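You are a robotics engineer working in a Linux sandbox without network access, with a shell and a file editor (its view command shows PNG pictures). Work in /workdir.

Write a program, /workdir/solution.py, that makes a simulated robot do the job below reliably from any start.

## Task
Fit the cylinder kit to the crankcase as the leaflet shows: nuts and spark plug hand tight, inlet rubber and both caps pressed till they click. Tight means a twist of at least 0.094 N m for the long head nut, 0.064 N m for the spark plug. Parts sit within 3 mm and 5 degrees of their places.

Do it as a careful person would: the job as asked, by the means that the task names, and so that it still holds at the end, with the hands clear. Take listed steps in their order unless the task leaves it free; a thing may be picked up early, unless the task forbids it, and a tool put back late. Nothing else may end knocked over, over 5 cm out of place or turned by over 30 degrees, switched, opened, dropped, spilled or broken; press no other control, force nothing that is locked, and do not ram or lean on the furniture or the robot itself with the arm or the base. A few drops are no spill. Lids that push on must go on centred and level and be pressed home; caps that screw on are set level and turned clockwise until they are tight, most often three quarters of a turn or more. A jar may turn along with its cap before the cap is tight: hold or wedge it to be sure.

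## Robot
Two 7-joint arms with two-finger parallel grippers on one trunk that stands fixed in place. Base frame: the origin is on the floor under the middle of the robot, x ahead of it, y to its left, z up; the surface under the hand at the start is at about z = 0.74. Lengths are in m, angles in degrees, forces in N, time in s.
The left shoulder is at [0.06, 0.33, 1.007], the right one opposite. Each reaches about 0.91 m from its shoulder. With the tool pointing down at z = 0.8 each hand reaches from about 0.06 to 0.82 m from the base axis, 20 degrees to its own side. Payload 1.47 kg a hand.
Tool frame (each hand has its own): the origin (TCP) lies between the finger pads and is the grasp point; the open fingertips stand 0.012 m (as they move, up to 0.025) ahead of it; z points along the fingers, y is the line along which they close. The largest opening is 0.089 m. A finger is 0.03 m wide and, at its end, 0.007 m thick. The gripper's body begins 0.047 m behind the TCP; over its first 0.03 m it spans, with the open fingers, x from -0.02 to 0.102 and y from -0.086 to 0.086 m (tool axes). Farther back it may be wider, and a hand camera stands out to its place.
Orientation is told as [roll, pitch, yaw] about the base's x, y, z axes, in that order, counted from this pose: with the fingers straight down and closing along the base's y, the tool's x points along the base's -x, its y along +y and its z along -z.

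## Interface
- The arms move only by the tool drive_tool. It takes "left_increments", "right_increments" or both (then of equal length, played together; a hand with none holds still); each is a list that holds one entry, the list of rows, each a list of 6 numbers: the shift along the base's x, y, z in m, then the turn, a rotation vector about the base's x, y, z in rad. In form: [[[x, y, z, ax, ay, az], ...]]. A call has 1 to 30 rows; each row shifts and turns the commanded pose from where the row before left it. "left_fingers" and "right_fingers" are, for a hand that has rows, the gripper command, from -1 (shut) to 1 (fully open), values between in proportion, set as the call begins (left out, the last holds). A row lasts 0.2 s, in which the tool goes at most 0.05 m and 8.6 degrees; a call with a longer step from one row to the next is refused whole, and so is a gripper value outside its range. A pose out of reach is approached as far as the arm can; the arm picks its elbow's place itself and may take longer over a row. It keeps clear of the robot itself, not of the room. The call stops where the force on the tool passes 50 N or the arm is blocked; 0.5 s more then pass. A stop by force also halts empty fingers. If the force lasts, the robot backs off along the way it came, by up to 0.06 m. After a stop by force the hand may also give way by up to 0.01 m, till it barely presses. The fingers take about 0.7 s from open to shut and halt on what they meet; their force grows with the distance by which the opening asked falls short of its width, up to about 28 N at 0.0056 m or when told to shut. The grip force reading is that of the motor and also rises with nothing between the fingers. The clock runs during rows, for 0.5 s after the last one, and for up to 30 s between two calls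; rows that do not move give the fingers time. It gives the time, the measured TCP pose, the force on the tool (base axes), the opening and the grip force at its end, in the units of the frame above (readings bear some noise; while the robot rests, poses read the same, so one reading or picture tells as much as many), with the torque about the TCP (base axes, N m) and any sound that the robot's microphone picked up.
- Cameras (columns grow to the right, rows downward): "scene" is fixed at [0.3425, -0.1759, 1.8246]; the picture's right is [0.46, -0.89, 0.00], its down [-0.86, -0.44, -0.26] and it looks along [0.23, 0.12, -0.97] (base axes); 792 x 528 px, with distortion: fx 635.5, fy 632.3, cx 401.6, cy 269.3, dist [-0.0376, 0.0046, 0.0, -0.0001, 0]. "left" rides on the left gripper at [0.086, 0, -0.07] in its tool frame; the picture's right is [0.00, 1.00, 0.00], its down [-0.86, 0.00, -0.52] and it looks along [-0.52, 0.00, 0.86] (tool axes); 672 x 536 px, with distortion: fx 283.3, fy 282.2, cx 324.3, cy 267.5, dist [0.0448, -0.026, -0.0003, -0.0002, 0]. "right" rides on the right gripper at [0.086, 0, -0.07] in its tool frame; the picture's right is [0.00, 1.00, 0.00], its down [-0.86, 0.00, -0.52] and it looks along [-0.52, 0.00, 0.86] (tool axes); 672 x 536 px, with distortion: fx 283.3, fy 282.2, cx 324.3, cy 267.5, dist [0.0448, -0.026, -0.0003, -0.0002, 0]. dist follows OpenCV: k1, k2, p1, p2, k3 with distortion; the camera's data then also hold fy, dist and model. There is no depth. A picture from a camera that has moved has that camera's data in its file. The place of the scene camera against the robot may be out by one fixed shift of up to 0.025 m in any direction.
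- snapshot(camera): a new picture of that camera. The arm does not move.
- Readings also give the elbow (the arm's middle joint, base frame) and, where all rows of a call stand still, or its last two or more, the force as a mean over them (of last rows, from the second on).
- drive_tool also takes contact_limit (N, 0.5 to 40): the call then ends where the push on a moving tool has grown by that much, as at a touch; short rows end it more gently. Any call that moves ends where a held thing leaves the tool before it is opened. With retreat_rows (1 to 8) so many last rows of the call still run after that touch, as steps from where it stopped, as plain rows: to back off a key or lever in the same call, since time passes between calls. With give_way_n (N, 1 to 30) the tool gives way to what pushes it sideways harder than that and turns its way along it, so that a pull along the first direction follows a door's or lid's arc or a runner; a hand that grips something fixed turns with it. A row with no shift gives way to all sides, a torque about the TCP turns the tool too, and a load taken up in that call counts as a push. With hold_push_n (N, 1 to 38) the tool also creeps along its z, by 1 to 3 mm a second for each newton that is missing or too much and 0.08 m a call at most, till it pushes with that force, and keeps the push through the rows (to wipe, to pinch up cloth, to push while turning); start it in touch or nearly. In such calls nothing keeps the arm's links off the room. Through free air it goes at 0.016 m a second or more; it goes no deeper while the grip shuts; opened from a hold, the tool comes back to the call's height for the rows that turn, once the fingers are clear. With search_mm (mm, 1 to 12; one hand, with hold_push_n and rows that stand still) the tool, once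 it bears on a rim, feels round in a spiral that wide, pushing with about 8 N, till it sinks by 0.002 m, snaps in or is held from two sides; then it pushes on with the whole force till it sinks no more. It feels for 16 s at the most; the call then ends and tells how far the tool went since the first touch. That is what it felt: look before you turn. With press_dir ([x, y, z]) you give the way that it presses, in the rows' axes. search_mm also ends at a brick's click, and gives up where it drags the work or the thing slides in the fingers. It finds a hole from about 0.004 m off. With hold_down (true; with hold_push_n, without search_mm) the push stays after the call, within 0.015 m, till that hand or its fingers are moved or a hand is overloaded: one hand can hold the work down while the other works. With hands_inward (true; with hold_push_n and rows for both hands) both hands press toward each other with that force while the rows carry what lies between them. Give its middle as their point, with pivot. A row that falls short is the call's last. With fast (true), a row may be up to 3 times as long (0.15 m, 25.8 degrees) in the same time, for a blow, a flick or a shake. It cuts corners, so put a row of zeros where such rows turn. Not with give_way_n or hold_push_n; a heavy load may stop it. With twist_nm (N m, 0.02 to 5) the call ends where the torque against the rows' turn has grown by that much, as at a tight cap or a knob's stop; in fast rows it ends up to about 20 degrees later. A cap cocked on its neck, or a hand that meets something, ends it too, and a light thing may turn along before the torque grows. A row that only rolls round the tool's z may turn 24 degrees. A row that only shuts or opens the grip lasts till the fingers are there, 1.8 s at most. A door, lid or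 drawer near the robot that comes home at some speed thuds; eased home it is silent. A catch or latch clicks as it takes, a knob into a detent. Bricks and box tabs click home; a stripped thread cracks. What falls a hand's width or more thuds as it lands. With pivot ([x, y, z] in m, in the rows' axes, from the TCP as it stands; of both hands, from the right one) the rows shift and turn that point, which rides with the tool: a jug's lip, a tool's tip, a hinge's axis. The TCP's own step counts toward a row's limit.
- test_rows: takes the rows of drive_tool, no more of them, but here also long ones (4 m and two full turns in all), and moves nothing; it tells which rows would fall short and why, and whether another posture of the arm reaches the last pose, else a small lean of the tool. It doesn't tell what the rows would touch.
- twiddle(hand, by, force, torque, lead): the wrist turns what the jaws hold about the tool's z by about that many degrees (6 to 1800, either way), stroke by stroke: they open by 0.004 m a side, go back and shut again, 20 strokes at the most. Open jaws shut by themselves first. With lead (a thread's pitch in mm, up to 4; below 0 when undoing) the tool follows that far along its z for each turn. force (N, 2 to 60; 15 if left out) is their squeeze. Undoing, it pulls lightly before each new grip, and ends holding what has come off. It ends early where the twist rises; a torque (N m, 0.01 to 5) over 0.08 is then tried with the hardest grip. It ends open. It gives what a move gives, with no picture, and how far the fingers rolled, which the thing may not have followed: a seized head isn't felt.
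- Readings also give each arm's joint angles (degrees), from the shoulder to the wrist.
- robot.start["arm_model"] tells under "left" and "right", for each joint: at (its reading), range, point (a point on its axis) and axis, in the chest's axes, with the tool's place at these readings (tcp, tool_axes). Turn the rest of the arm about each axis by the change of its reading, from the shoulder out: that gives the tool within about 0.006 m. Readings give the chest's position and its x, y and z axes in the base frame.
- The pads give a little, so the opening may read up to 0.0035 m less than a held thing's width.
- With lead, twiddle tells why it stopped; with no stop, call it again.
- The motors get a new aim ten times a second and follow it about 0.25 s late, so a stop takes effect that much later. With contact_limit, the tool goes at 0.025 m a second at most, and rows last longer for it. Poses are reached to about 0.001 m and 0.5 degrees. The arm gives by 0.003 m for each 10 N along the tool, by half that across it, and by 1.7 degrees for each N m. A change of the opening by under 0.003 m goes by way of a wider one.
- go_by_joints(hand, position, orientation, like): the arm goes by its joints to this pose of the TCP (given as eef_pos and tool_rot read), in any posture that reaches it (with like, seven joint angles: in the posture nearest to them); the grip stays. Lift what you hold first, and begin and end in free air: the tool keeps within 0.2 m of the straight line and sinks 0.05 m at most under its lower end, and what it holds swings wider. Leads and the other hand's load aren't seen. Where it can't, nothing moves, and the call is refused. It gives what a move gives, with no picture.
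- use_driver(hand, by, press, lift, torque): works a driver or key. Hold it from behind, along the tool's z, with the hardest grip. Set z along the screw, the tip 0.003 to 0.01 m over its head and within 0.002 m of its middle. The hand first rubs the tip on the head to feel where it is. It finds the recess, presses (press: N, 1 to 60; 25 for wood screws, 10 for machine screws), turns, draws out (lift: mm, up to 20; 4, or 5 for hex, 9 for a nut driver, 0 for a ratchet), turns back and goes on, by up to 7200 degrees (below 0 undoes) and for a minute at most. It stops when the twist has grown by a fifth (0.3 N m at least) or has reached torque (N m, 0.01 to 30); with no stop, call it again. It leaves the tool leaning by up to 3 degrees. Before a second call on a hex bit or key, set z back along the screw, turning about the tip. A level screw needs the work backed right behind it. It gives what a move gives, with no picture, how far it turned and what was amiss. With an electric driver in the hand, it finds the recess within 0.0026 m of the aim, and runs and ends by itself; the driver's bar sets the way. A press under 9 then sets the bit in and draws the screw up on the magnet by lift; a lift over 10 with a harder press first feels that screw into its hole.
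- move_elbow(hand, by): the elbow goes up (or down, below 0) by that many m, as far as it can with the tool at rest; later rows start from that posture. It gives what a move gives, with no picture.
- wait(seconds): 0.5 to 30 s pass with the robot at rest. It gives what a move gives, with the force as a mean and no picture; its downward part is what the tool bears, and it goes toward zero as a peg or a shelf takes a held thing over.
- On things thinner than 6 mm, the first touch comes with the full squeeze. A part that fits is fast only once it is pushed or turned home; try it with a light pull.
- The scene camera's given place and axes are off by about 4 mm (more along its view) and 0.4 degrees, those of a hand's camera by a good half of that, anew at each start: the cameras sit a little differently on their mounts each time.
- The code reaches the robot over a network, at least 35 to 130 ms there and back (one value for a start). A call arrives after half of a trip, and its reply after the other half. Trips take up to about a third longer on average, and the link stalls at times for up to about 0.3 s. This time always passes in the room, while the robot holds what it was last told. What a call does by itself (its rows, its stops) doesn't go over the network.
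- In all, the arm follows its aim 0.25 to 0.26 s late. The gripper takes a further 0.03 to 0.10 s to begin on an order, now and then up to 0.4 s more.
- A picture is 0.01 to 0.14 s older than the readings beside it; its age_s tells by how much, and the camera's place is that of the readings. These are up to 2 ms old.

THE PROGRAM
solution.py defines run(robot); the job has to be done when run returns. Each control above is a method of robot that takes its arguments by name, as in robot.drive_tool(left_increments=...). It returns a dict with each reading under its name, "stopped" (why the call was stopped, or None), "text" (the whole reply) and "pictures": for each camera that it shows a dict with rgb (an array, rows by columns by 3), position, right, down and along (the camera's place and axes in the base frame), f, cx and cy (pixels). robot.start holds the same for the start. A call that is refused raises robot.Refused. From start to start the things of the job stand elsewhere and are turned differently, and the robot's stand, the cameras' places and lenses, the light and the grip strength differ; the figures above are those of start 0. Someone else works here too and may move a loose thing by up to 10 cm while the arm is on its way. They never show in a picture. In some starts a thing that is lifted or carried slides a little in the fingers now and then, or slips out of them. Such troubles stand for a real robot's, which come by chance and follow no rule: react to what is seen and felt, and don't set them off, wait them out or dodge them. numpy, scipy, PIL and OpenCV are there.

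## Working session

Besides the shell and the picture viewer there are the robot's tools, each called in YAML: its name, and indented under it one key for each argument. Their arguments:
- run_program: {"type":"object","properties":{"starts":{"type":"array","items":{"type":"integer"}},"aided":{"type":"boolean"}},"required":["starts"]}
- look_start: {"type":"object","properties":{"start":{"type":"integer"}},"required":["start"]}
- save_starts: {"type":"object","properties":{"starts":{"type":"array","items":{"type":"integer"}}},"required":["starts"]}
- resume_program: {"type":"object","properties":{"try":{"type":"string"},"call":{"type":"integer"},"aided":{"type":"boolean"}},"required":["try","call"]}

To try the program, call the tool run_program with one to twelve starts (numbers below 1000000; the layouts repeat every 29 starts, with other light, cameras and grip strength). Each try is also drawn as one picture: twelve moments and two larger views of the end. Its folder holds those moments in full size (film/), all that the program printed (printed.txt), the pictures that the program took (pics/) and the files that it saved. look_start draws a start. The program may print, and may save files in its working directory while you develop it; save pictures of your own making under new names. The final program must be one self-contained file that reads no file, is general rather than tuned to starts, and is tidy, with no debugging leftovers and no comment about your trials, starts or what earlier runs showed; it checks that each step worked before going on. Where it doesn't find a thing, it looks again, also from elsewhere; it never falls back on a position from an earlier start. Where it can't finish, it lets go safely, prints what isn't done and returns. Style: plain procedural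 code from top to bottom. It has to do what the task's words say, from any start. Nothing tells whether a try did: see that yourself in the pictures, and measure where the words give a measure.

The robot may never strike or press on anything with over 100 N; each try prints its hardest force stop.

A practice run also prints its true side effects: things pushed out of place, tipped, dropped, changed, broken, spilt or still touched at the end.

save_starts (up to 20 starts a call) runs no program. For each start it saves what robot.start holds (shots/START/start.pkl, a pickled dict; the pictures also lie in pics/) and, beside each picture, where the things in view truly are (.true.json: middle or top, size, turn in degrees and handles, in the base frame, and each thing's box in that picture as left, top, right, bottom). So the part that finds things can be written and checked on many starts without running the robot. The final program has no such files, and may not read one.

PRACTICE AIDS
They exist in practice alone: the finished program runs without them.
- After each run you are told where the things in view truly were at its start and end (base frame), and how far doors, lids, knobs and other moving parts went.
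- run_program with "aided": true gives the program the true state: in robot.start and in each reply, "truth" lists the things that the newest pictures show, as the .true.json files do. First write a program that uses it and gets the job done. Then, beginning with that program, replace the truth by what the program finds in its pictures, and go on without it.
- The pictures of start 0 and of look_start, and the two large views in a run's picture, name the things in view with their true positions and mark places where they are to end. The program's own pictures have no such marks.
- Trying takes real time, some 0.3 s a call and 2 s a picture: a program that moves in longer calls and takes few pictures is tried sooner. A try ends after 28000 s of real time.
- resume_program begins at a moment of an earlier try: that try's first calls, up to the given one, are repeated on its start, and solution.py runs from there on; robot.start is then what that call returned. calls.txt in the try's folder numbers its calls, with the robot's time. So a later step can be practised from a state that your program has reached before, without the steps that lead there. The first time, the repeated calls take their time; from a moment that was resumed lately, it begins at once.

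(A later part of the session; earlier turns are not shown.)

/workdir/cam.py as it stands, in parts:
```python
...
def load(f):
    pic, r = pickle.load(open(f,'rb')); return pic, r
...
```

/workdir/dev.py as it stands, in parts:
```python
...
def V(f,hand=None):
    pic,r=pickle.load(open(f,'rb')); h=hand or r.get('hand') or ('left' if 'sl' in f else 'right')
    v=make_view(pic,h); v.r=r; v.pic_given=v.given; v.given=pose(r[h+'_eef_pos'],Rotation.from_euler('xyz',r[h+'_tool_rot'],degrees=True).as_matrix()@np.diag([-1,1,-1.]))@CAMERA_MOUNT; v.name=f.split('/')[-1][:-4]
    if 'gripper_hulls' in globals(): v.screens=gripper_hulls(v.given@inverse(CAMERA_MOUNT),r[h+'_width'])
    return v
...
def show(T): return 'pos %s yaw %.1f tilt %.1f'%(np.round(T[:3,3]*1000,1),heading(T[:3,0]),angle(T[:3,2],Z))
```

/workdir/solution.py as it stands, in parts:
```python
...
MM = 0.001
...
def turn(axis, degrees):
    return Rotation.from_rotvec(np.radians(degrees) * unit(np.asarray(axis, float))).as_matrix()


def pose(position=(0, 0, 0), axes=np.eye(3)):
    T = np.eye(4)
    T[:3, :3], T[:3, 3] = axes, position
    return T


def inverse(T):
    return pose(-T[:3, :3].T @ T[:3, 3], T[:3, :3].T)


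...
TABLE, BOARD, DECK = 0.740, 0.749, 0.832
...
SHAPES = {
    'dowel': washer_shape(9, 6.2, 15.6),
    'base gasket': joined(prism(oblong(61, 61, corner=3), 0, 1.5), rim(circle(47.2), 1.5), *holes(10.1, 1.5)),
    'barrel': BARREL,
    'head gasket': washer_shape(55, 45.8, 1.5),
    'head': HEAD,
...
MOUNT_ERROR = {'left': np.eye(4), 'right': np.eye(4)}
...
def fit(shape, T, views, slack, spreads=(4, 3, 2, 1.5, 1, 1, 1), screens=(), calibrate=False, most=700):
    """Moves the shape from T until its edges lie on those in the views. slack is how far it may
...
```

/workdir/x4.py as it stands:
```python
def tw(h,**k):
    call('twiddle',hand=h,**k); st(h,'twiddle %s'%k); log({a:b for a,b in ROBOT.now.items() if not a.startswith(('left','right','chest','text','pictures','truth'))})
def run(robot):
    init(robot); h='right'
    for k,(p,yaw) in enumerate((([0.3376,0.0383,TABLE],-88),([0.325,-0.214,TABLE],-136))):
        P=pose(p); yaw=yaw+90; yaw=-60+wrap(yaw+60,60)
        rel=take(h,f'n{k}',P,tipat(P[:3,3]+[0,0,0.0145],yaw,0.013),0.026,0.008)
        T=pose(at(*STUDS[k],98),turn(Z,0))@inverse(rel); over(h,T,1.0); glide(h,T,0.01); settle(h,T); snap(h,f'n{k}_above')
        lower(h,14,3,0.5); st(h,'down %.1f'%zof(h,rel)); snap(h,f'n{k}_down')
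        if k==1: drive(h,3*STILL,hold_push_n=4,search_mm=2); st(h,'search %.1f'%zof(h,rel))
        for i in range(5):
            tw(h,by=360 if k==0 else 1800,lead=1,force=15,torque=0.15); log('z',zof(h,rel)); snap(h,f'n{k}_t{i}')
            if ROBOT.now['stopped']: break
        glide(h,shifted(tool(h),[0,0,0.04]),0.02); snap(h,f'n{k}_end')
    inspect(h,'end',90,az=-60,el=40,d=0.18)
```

View /workdir/v/a.png

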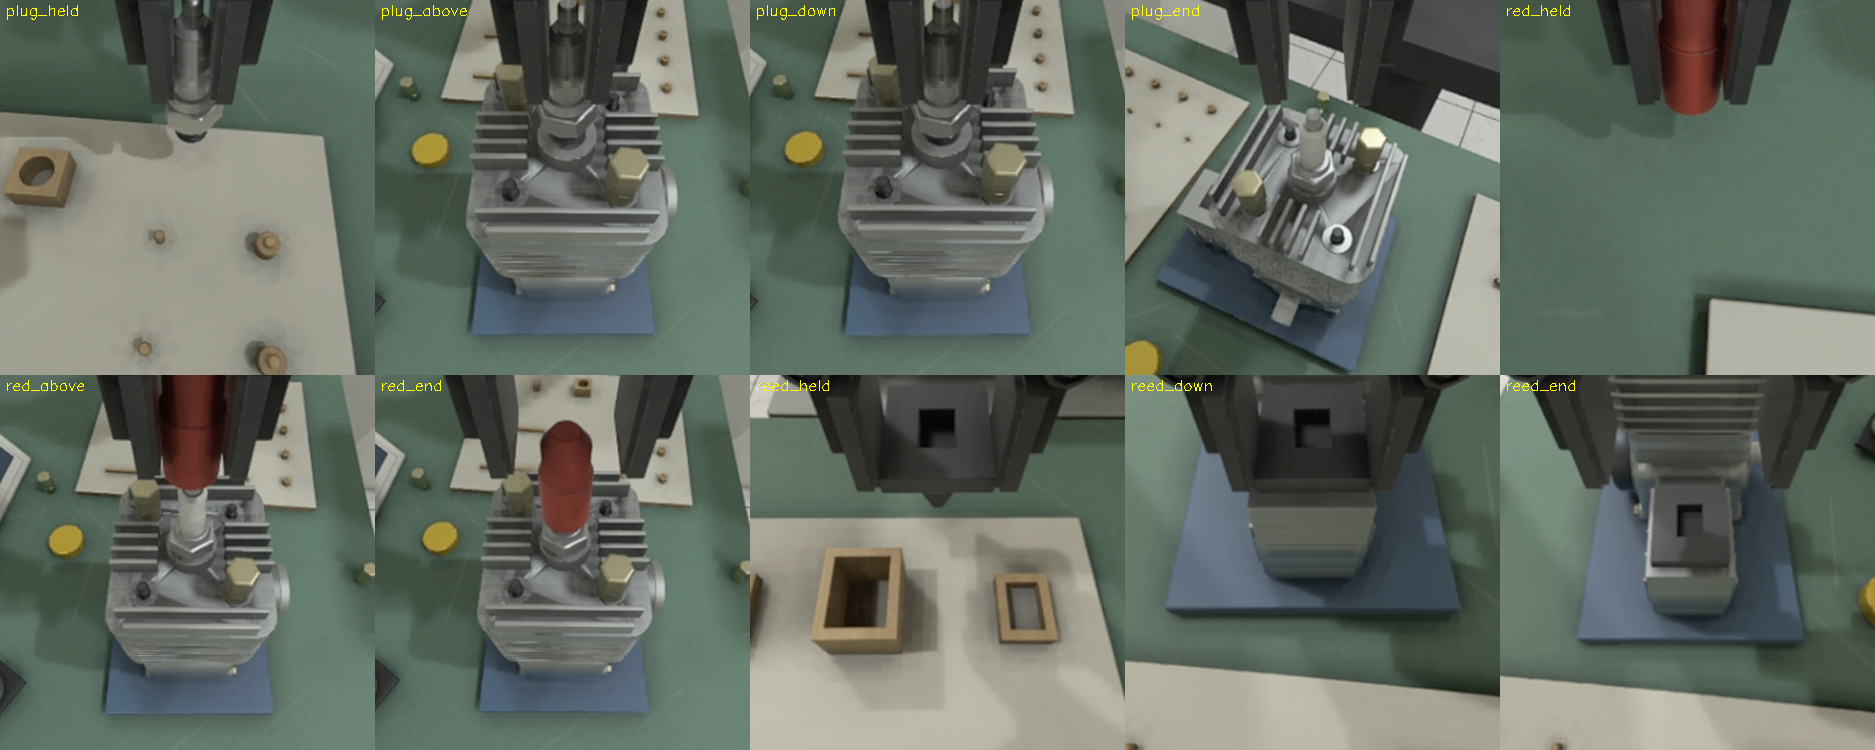

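```bash
cd /workdir
for r in 014 015 016 017 018; do echo $r; stat -c '%y %n' runs/${r}_*/solution.py runs/${r}_*/film.png runs/${r}_*/log.txt| cut -c12-19,36-; done; stat -c '%y %n' x1.py x2.py x3.py x4.py x5.py runs/018*/*.pkl | cut -c12-19,36- | sort; python3 -c "
from dev import *
MOUNT_ERROR.update(pickle.load(open('m2.pkl','rb'))[2])
C=pose([0.4953,0.0241,DECK],turn(Z,-85.1))
for name,part,zs in (('plug_end','spark plug',range(80,97,3)),('plug_down','spark plug',range(88,99,3)),('red_end','plug cap',range(98,122,3)),('red_down3','plug cap',range(130,142,3)),('red_down8','plug cap',range(114,130,3)),('red_down15','plug cap',range(100,120,3))):
    v=V(f'runs/018_start20/{name}.pkl')
    T,s=max((fit(SHAPES[part],C@pose([0,0,z*MM],turn(Z,y)),[v],[.3,.3,3,.3,.3,15]) for z in zs for y in (0,20,40)),key=lambda r:r[1])
    print(name,round(s,2),show(inverse(C)@T))
"
```

```text
014
06:37:43 runs/014_start20/solution.py
00:00:00 runs/014_start20/film.png
06:39:44 runs/014_start20/log.txt
015
06:41:04 runs/015_start20/solution.py
00:00:00 runs/015_start20/film.png
06:47:04 runs/015_start20/log.txt
016
06:49:32 runs/016_start20/solution.py
00:00:00 runs/016_start20/film.png
07:02:38 runs/016_start20/log.txt
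017
07:04:15 runs/017_start20/solution.py
00:00:00 runs/017_start20/film.png
07:34:50 runs/017_start20/log.txt
018
07:50:28 runs/018_start20/solution.py
00:00:00 runs/018_start20/film.png
08:18:34 runs/018_start20/log.txt
06:37:08 x1.py
06:40:35 x2.py
06:48:34 x3.py
07:04:00 x4.py
07:49:56 x5.py
08:09:48 runs/018_start20/plug_pre.pkl
08:09:59 runs/018_start20/plug_held.pkl
08:10:36 runs/018_start20/plug_above.pkl
08:10:45 runs/018_start20/plug_down.pkl
08:13:43 runs/018_start20/plug_t0.pkl
08:15:57 runs/018_start20/plug_t1.pkl
08:16:01 runs/018_start20/plug_end.pkl
08:16:09 runs/018_start20/red_pre.pkl
08:16:26 runs/018_start20/red_held.pkl
08:16:52 runs/018_start20/red_above.pkl
08:16:58 runs/018_start20/red_down3.pkl
08:17:13 runs/018_start20/red_down8.pkl
08:17:30 runs/018_start20/red_down15.pkl
08:17:36 runs/018_start20/red_end.pkl
08:17:45 runs/018_start20/reed_pre.pkl
08:17:52 runs/018_start20/reed_held.pkl
08:18:19 runs/018_start20/reed_above.pkl
08:18:37 runs/018_start20/reed_down.pkl
08:19:00 runs/018_start20/reed_end.pkl
plug_end 0.47 pos [ 0.2 -0.1 84.6] yaw 1.3 tilt 0.1
plug_down 0.51 pos [ 0.1 -0.  93.7] yaw 17.7 tilt 0.0
red_end 0.74 pos [  0.1  -0.5 119.3] yaw 38.4 tilt 0.2
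red_down3 0.69 pos [  0.2  -0.3 137.5] yaw 36.2 tilt 0.2
red_down8 0.82 pos [  0.1  -0.3 120.2] yaw 38.3 tilt 0.1
red_down15 0.87 pos [  0.   -0.5 119.9] yaw 46.8 tilt 0.3
```

```bash
cd /workdir && wc -l src/* *.py && cat src/a_geom.py src/b_parts.py
```

```text
  151 src/a_geom.py
   58 src/b_parts.py
  118 src/c_fit.py
  111 src/d_arm.py
   16 cam.py
   12 cat.py
   48 dev.py
   34 lib0.py
   63 lib1.py
   14 m1.py
    8 m2.py
   29 m3.py
   13 m4.py
    8 m5.py
   26 m6.py
   12 m7.py
    6 m8.py
   28 m9.py
    8 sh.py
    7 sheet.py
  514 solution.py
   26 t1.py
    9 t2.py
   10 tab.py
   20 x1.py
   23 x2.py
   20 x3.py
   15 x4.py
   28 x5.py
   48 xlib.py
 1483 total
from types import SimpleNamespace as Record

import cv2
import numpy as np
from scipy.spatial.transform import Rotation

MM = 0.001
X, Y, Z = np.eye(3)


# ---------------------------------------------------------------- poses

def unit(v):
    return v / np.maximum(np.linalg.norm(v, axis=-1, keepdims=True), 1e-12)


def dot(a, b):
    return (a * b).sum(-1)


def turn(axis, degrees):
    return Rotation.from_rotvec(np.radians(degrees) * unit(np.asarray(axis, float))).as_matrix()


def pose(position=(0, 0, 0), axes=np.eye(3)):
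    T = np.eye(4)
    T[:3, :3], T[:3, 3] = axes, position
    return T


def inverse(T):
    return pose(-T[:3, :3].T @ T[:3, 3], T[:3, :3].T)


def carry(T, points):
    return np.asarray(points) @ T[:3, :3].T + T[:3, 3]


def shifted(T, by):
    return pose(T[:3, 3] + by, T[:3, :3])


def nudged(T, step):
    """T shifted by step[:3] and turned about its origin by the rotation vector step[3:]."""
    return pose(T[:3, 3] + step[:3], Rotation.from_rotvec(step[3:]).as_matrix() @ T[:3, :3])


def difference(T, start):
    """The step for which nudged(start, step) is T."""
    spin = Rotation.from_matrix(T[:3, :3] @ start[:3, :3].T).as_rotvec()
    return np.r_[T[:3, 3] - start[:3, 3], spin]


def angle(a, b):
    return np.degrees(np.arccos(np.clip(dot(unit(a), unit(b)), -1, 1)))


def heading(v):
    return np.degrees(np.arctan2(v[..., 1], v[..., 0]))


def wrap(degrees, period=360):
    return (degrees + period / 2) % period - period / 2


# ---------------------------------------------------------------- shapes (sizes in mm)

def circle(diameter, x=0, y=0):
    n = 16 if diameter < 12 else 24 if diameter < 30 else 40
    a = 2 * np.pi * (np.arange(n) + 0.5) / n
    return diameter / (1 + np.cos(np.pi / n)) * np.c_[np.cos(a), np.sin(a)] + [x, y]


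def hexagon(across_flats):
    a = np.radians(np.arange(0, 360, 60))
    return across_flats / np.sqrt(3) * np.c_[np.cos(a), np.sin(a)]


def oblong(length, width, x=0, y=0, corner=0):
    n = 5 if corner else 1
    a = np.radians((np.arange(4)[:, None] * 90 + np.linspace(0, 90, n)).ravel())
    signs = np.repeat([[1, 1], [-1, 1], [-1, -1], [1, -1]], n, 0)
    return signs * [length / 2 - corner, width / 2 - corner] + corner * np.c_[np.cos(a), np.sin(a)] + [x, y]


def edge_points(a, b, n0, n1, sharp):
    """Points along the edges a-b, each with its direction and the normals of the faces that meet there."""
    counts = np.ceil(np.linalg.norm(b - a, axis=1) / (2.03 * MM)).astype(int)
    i = np.repeat(np.arange(len(a)), counts)
    along = (np.arange(len(i)) - (np.cumsum(counts) - counts)[i] + 0.5) / counts[i]
    return np.c_[a[i] + along[:, None] * (b - a)[i], unit(b - a)[i], n0[i], n1[i], sharp[i]]


def solid(*levels, creases=True):
    """A body through convex outlines, given as outline, height, outline, height... from below."""
    rings = MM * np.array([np.c_[o, np.full(len(o), z)] for o, z in zip(levels[::2], levels[1::2])])
    ahead = np.roll(rings, -1, 1)
    sides = unit(np.cross(ahead[1:] - rings[:-1], rings[1:] - ahead[:-1]))
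    faces = np.concatenate([0 * sides[:1] - Z, sides, 0 * sides[:1] + Z])
    a, b, n0, n1 = (np.concatenate([u.reshape(-1, 3), v.reshape(-1, 3)]) for u, v in (
        (rings, rings[:-1]), (ahead, rings[1:]), (faces[:-1], sides), (faces[1:], np.roll(sides, 1, 1))))
    hulls = [np.vstack([np.c_[n, dot(n, low)], [0, 0, -1, -low[0, 2]], [0, 0, 1, high[0, 2]]])
             for n, low, high in zip(sides, rings, rings[1:]) if high[0, 2] > low[0, 2]]
    return Record(edges=edge_points(a, b, n0, n1, creases & (angle(n0, n1) > 40)), hulls=hulls,
                  corners=rings.reshape(-1, 3))


def prism(outline, low, high, creases=True):
    return solid(outline, low, outline, high, creases=creases)


def turned(*profile, creases=True):
    """A round body, given as diameter, height, diameter, height... from below."""
    outline = circle(max(profile[::2])) / max(profile[::2])
    return solid(*[v if i % 2 else v * outline for i, v in enumerate(profile)], creases=creases)


def rim(outline, height, facing=1):
    """The edge of a hole in a face that looks up (or down)."""
    a = MM * np.c_[outline, np.full(len(outline), height)]
    n = 0 * a + facing * Z
    return Record(edges=edge_points(a, np.roll(a, -1, 0), n, n, np.ones(len(a))), hulls=[], corners=a)


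def placed(shape, T):
    R, p = T[:3, :3], T[:3, 3]
    edges = shape.edges.copy()
    edges[:, :12] = (edges[:, :12].reshape(-1, 4, 3) @ R.T).reshape(-1, 12)
    edges[:, :3] += p
    hulls = [np.c_[h[:, :3] @ R.T, h[:, 3] + h[:, :3] @ R.T @ p] for h in shape.hulls]
    return Record(edges=edges, hulls=hulls, corners=carry(T, shape.corners))


def joined(*shapes):
    return Record(edges=np.vstack([s.edges for s in shapes]), hulls=[h for s in shapes for h in s.hulls],
                  corners=np.vstack([s.corners for s in shapes]))


def hidden(points, eye, hulls, skin=0.2 * MM):
    """Which points one of the convex hulls hides from the eye."""
    if not hulls or not len(points):
        return np.zeros(len(points), bool)
    planes = np.vstack(hulls).astype(np.float32)
    starts = np.cumsum([0] + [len(h) for h in hulls[:-1]])
    here = planes[:, :3] @ points.T.astype(np.float32) - planes[:, 3:] + np.float32(skin)
    there = planes[:, :3] @ np.float32(eye)[:, None] - planes[:, 3:] + np.float32(skin)
    rise = there - here
    crossing = -here / np.where(rise == 0, np.float32(1e-12), rise)
    enter = np.maximum.reduceat(np.where(rise < 0, crossing, 0), starts)
    leave = np.minimum.reduceat(np.where(rise >= 0, crossing, 1), starts)
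    return (enter < leave).any(0)
# ---------------------------------------------------------------- the kit (sizes in mm)

TABLE, BOARD, DECK = 0.740, 0.749, 0.832
STUDS = [(23, 23), (-23, -23), (23, -23), (-23, 23)]      # the first two take the dowels
STUD_TOP, PORT_X, PORT_TOP = 94, 82, -16
SIDEWAYS = turn(X, 90)


def plain(shape):
    """The shape as something that only hides what lies behind it."""
    return Record(edges=shape.edges[:0], hulls=shape.hulls, corners=shape.corners)


def holes(diameter, height, facing=1):
    return [rim(circle(diameter, x, y), height, facing) for x, y in STUDS]


def washer_shape(outside, inside, height):
    return joined(prism(circle(outside), 0, height), rim(circle(inside), height), rim(circle(inside), 0, -1))


CRANKCASE = joined(
    prism(oblong(189, 139, 28), -92, -80), prism(oblong(72, 70.4, corner=6.4), -17, 0),
    rim(circle(47), 0), prism(circle(37.4), 3, 44), *[prism(circle(5.1, x, y), 0, 93.6, False) for x, y in STUDS],
    prism(oblong(53.7, 44.1, PORT_X), -41, PORT_TOP), rim(oblong(27, 21, PORT_X), PORT_TOP),
    plain(prism(oblong(78, 68), -80, -17)), plain(prism(oblong(76, 48, 72), -80, -26)),
    plain(placed(turned(58, 0, 58, 56), pose([0, 0, -46 * MM], SIDEWAYS))),
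    plain(placed(turned(20, -62, 20, 64), pose([0, 0, -46 * MM], SIDEWAYS))))

BARREL = joined(
    *[prism(oblong(89.6, 83.8, corner=11.6), 64 - 7 * i, 66 - 7 * i) for i in range(8)],
    plain(prism(oblong(56, 56), 5, 64)), prism(oblong(61, 61, corner=4), 0, 7),
    prism(circle(45.3), -15, 0), prism(circle(44.6), 66, 68.5), rim(circle(40.2), 68.5),
    *holes(9.4, 66), *holes(9.6, 0, -1),
    placed(joined(turned(30.5, 20, 30.5, 56, 33.5, 56, 33.5, 61), rim(circle(21.5), 61)), pose([0, 0, 27.5 * MM], SIDEWAYS)))

HEAD = joined(
    prism(oblong(89.4, 83.4, corner=11.6), 0, 14), prism(circle(25.8), 14, 25.6), rim(circle(15.3), 25.6), *holes(7.6, 14),
    *[prism(oblong(2.2, length, side * x), 14, 25.5) for side in (1, -1) for x, length in ((35, 71.3), (42.4, 61.3))],
    *[prism(oblong(2.2, 23.5, x, y), 14, 25.5) for x in (-11, -3.7, 3.7, 11) for y in (-28.8, 28.8)])

SHAPES = {
    'dowel': washer_shape(9, 6.2, 15.6),
    'base gasket': joined(prism(oblong(61, 61, corner=3), 0, 1.5), rim(circle(47.2), 1.5), *holes(10.1, 1.5)),
    'barrel': BARREL,
    'head gasket': washer_shape(55, 45.8, 1.5),
    'head': HEAD,
    'washer': washer_shape(14.8, 7.2, 1.6),
    'nut': joined(prism(circle(13), 0, 9), prism(hexagon(13), 9, 26.7), rim(circle(6.5), 0, -1)),
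    'spark plug': joined(prism(circle(13.5), 0, 12.5), prism(hexagon(20.9), 12.5, 22.7),
                         turned(18, 22.7, 16, 27.5, 12, 27.5, 12, 54.5, 8.3, 56.6, 6.3, 56.6, 6.3, 63.8)),
    'plug cap': turned(20.7, 0, 20.7, 29.5, 17.7, 33.3, 17.7, 43, 9.8, 49.8),
    'reed block': joined(prism(oblong(46, 38), 0, 7.5), rim(oblong(19.2, 13), 7.5),
                         solid(oblong(25, 3.3), -24.5, oblong(26, 20), -3.5, oblong(26, 20), 0)),
    'inlet rubber': joined(prism(oblong(46, 37.5), 0, 3.4), turned(29.2, 3.4, 29.2, 31.9, 26.2, 33.4),
                           rim(circle(21.2), 33.4), prism(circle(29.6), 11, 18.2), prism(oblong(18, 12), -7.4, 0)),
    'inlet cap': prism(circle(34.6), 0, 11.9),
}
```

```bash
cd /workdir && cat src/c_fit.py src/d_arm.py
```

```text
# ---------------------------------------------------------------- pictures

CAMERA_MOUNT = pose([0.086, 0, -0.07], turn(Y, -31.16) @ turn(Z, 90))
MOUNT_ERROR = {'left': np.eye(4), 'right': np.eye(4)}


def make_view(picture, hand):
    rgb = picture['rgb'].astype(np.float32)
    smooth, light = cv2.GaussianBlur(rgb, (0, 0), 0.7), cv2.GaussianBlur(rgb, (0, 0), 5) + 20
    slopes = [cv2.Scharr(smooth, cv2.CV_32F, dx, 1 - dx, scale=1 / 32) / light for dx in (1, 0)]
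    axes = Rotation.from_matrix(np.array([picture[k] for k in ('right', 'down', 'along')]).T).as_matrix()
    return Record(hand=hand, rgb=rgb, slopes=slopes, given=pose(picture['position'], axes), screens=[],
                  focal=np.array([picture['f'], picture['fy']]), centre=np.array([picture['cx'], picture['cy']]),
                  dist=np.array(picture['dist']))


def camera(view):
    return view.given @ MOUNT_ERROR[view.hand]


def pixels(view, points):
    """Where points, given in the camera's own axes, fall in the picture."""
    x, y = (points[..., i] / np.maximum(points[..., 2], 0.01) for i in (0, 1))
    k1, k2, p1, p2, k3 = view.dist
    r2 = np.minimum(x * x + y * y, 2.6)
    gain = 1 + r2 * (k1 + r2 * (k2 + r2 * k3))
    return view.centre + view.focal * np.stack([x * gain + 2 * p1 * x * y + p2 * (r2 + 2 * x * x),
                                                y * gain + 2 * p2 * x * y + p1 * (r2 + 2 * y * y)], -1)


def project(view, points):
    return pixels(view, carry(inverse(camera(view)), points))


def sight_lines(view, uv):
    K = np.array([[view.focal[0], 0, view.centre[0]], [0, view.focal[1], view.centre[1]], [0, 0, 1]])
    xy = cv2.undistortPoints(np.reshape(uv, (-1, 1, 2)).astype(float), K, view.dist)[:, 0]
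    return unit(np.c_[xy, np.ones(len(xy))]) @ camera(view)[:3, :3].T


def in_picture(view, uv, margin=4):
    return ((uv > margin) & (uv < np.array(view.rgb.shape[1::-1]) - 1 - margin)).all(-1)


def sample(image, uv):
    uv = uv.astype(np.float32)
    return cv2.remap(image, uv[..., 0], uv[..., 1], cv2.INTER_LINEAR, borderMode=cv2.BORDER_REPLICATE)


def visible_edges(shape, T, view, screens=(), most=700):
    """Row numbers of the shape's edge points that show in the view."""
    eye = camera(view)[:3, 3]
    own_eye = carry(inverse(T), eye)
    e = shape.edges
    sight = own_eye - e[:, :3]
    front0, front1 = dot(sight, e[:, 6:9]) > 0, dot(sight, e[:, 9:12]) > 0
    rows = np.flatnonzero((front0 != front1) | (front0 & (e[:, 12] > 0)))
    rows = rows[np.abs(dot(unit(sight[rows]), e[rows, 3:6])) < 0.985]
    rows = rows[in_picture(view, project(view, carry(T, e[rows, :3])))]
    if len(rows) > most:
        rows = rows[np.random.default_rng(0).permutation(len(rows))[:most]]
    rows = rows[~hidden(e[rows, :3], own_eye, shape.hulls)]
    return rows[~hidden(carry(T, e[rows, :3]), eye, [*view.screens, *screens])]


def match_edges(view, edges, T, spread):
    """For each edge point: its place before the camera, its normal in the picture,
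    how many pixels along that normal the best edge lies, and how well that one fits."""
    seen = inverse(camera(view)) @ T
    points = carry(seen, edges[:, :3])
    uv = pixels(view, points)
    along = unit(pixels(view, points + 0.1 * MM * edges[:, 3:6] @ seen[:3, :3].T) - uv)
    normal = np.c_[-along[:, 1], along[:, 0]]
    reach = int(2.5 * spread + 2)
    steps = np.arange(-reach, reach + 1.0)
    gx, gy = (sample(s, uv[:, None] + steps[:, None] * normal[:, None]) for s in view.slopes)
    nx, ny = normal.T.astype(np.float32)[:, :, None, None]
    across, aside = gx * nx + gy * ny, gx * ny - gy * nx
    strength, slant = (np.sqrt(np.einsum('ijk,ijk->ij', g, g)) for g in (across, aside))
    before, middle, after = strength[:, :-2], strength[:, 1:-1], strength[:, 2:]
    offset = steps[1:-1] + 0.5 * (before - after) / np.minimum(before + after - 2 * middle, -1e-6)
    clear = np.maximum(middle - 1.5 * slant[:, 1:-1], 0) * (middle >= before) * (middle > after)
    merit = clear ** 2 / (clear ** 2 + 0.04 ** 2) * np.exp(-0.5 * (offset / spread) ** 2)
    best = np.arange(len(edges)), merit.argmax(1)
    return points, normal, np.where(merit[best] > 0, offset[best], 0), merit[best]


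def fit(shape, T, views, slack, spreads=(4, 3, 2, 1.5, 1, 1, 1), screens=(), calibrate=False, most=700):
    """Moves the shape from T until its edges lie on those in the views. slack is how far it may
    plausibly go along and about each axis (mm, degrees). Gives the pose and the share of edges found."""
    start, hand = T, views[0].hand
    stiffness = np.r_[slack, [3, 3, 3, 0.4, 0.4, 0.4] if calibrate else []] * np.tile(
        np.repeat([MM, np.radians(1)], 3), 1 + calibrate)
    stiffness = np.diag(stiffness ** -2.0)
    for i, spread in enumerate(spreads):
        if i % 3 == 0:
            shown = [shape.edges[visible_edges(shape, T, v, screens, most)] for v in views]
        H, merits = stiffness.copy(), [np.zeros(1)]
        g = -H @ np.r_[difference(T, start), difference(MOUNT_ERROR[hand], np.eye(4)) if calibrate else []]
        for view, edges in zip(views, shown):
            if len(edges):
                points, normal, offset, merit = match_edges(view, edges, T, spread)
                pull = normal * view.focal / points[:, 2:]
                pull = np.c_[pull, -dot(pull, points[:, :2]) / points[:, 2]]
                world = pull @ camera(view)[:3, :3].T
                J = np.c_[world, np.cross(edges[:, :3] @ T[:3, :3].T, world)]
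                if calibrate:
                    J = np.c_[J, -pull, -np.cross(points, pull)]
                weighted = J.T * merit / (2 + spread ** 2)
                H += weighted @ J
                g += weighted @ offset
                merits.append(merit)
        step = np.linalg.solve(H, g)
        T = nudged(T, step[:6])
        if calibrate:
            MOUNT_ERROR[hand] = nudged(MOUNT_ERROR[hand], step[6:])
    merits = np.concatenate(merits)
    return T, merits.sum() / max(len(merits), 20)
# ---------------------------------------------------------------- the arms

ROBOT = Record(link=None, now=None)
DOWN = np.diag([-1.0, 1.0, -1.0])
SHOULDER = {'left': np.array([0.06, 0.33, 1.007]), 'right': np.array([0.06, -0.33, 1.007])}
UPPER_ARM, FOREARM = 0.2977, 0.3512
STILL = [np.zeros(6)]


def call(control, **arguments):
    ROBOT.now = getattr(ROBOT.link, control)(**arguments)
    return ROBOT.now


def tool(hand):
    spin = Rotation.from_euler('xyz', ROBOT.now[hand + '_tool_rot'], degrees=True)
    return pose(ROBOT.now[hand + '_eef_pos'], spin.as_matrix() @ DOWN)


def opening(hand):
    return ROBOT.now[hand + '_width']


def force(hand):
    return np.array(ROBOT.now[hand + '_wrist_force'])


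def fingertip(width):
    """How far the fingertips stand ahead of the TCP at that opening."""
    return np.sqrt(0.055 ** 2 - (width / 2 - 0.009) ** 2) - 0.030


def gripper_boxes(width):
    """The hand as boxes in the tool's frame: lowest corner, highest corner."""
    w, tip = width / 2 / MM, fingertip(width) / MM
    side = [(-15.7, w, tip - 43, 15.7, w + 6.7, tip), (-10.5, w, tip - 45, 10.5, w + 13, tip - 7),
            (-15, min(w, 12), -50, 15, w + 22, tip - 40), (-10, 0, -60, 10, w + 52, tip - 55)]
    side += [(x0, -y1, z0, x1, -y0, z1) for x0, y0, z0, x1, y1, z1 in side]
    body = [(-38, -54, -160, 38, 54, -47), (-20, -86, -110, 20, 86, -47), (0, -22, -110, 104, 22, -52)]
    return MM * np.array(side + body).reshape(-1, 2, 3)


def gripper_hulls(T, width, margin=1.0 * MM):
    boxes = gripper_boxes(width)[:-1]
    normals = np.vstack([T[:3, :3].T, -T[:3, :3].T])
    return [np.c_[normals, np.r_[high, -low] + margin + normals @ T[:3, 3]] for low, high in boxes]


def posture(hand, T):
    """The arm with its elbow up and the tool at T: joint angles, stretch, elbow and wrist."""
    x, z = T[..., :3, 0], T[..., :3, 2]
    flange = T[..., :3, 3] - 0.247 * z - SHOULDER[hand]
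    fore = unit(flange * [1, 1, 0])
    for _ in range(12):
        aside = unit(fore - dot(fore, z)[..., None] * z)
        wrist = flange - 0.076 * aside
        stretch, out = np.linalg.norm(wrist, axis=-1), unit(wrist * [1, 1, 0])
        slope, d = np.arctan2(wrist[..., 2], dot(wrist, out)), np.clip(stretch, 0.06, 0.6487)
        upper = slope + np.arccos((UPPER_ARM ** 2 + d ** 2 - FOREARM ** 2) / (2 * UPPER_ARM * d))
        lower = slope - np.arccos((FOREARM ** 2 + d ** 2 - UPPER_ARM ** 2) / (2 * FOREARM * d)) - np.radians(12.75)
        fore = np.cos(lower)[..., None] * out + np.sin(lower)[..., None] * Z
    elbow = UPPER_ARM * (np.cos(upper)[..., None] * out + np.sin(upper)[..., None] * Z)
    upper = upper + np.radians(10.16)
    hinge, knuckle, s = np.cross(Z, out), unit(np.cross(fore, z)), 1 if hand == 'right' else -1
    joints = [s * np.arctan2(out[..., 1], out[..., 0]), np.pi / 2 - upper, 0 * upper, upper - lower,
              s * np.arctan2(dot(np.cross(hinge, knuckle), fore), dot(hinge, knuckle)),
              np.arccos(np.clip(dot(fore, z), -1, 1)), s * np.arctan2(dot(np.cross(aside, x), z), dot(aside, x))]
    return np.degrees(np.stack(joints, -1)), stretch, elbow + SHOULDER[hand], wrist + SHOULDER[hand]


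def drive(hand, rows, width=None, **options):
    """Plays rows of steps; gives why the robot stopped, or None."""
    if width is not None:
        options[hand + '_fingers'] = float(np.clip(width / 0.0445 - 1, -1, 1))
    for i in range(0, len(rows), 30):
        options[hand + '_increments'] = [[[float(v) for v in row] for row in rows[i:i + 30]]]
        if call('drive_tool', **options)['stopped']:
            break
    return ROBOT.now['stopped']


def steps_between(start, end, pace=0.04):
    step = difference(end, start)
    n = int(max(np.linalg.norm(step[:3]) / pace, np.linalg.norm(step[3:]) / np.radians(7.5))) + 1
    return [step / n] * n


def glide(hand, T, pace=0.04, **options):
    return drive(hand, steps_between(tool(hand), T, pace) + 2 * STILL, **options)


def set_fingers(hand, width):
    return drive(hand, 3 * STILL, width)


def jump(hand, T):
    """Goes to T joint by joint, into the posture with the elbow up."""
    spin = Rotation.from_matrix(T[:3, :3] @ DOWN).as_euler('xyz', degrees=True)
    try:
        call('go_by_joints', hand=hand, position=T[:3, 3].tolist(), orientation=spin.tolist(),
             like=posture(hand, T)[0].tolist())
    except ROBOT.link.Refused:
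        return False
    return not ROBOT.now['stopped']


def photograph(hand):
    view = make_view(ROBOT.link.snapshot(camera=hand)['pictures'][hand], hand)
    view.given = tool(hand) @ CAMERA_MOUNT
    view.screens = [hull for h in SHOULDER for hull in gripper_hulls(tool(h), opening(h))]
    return view
```

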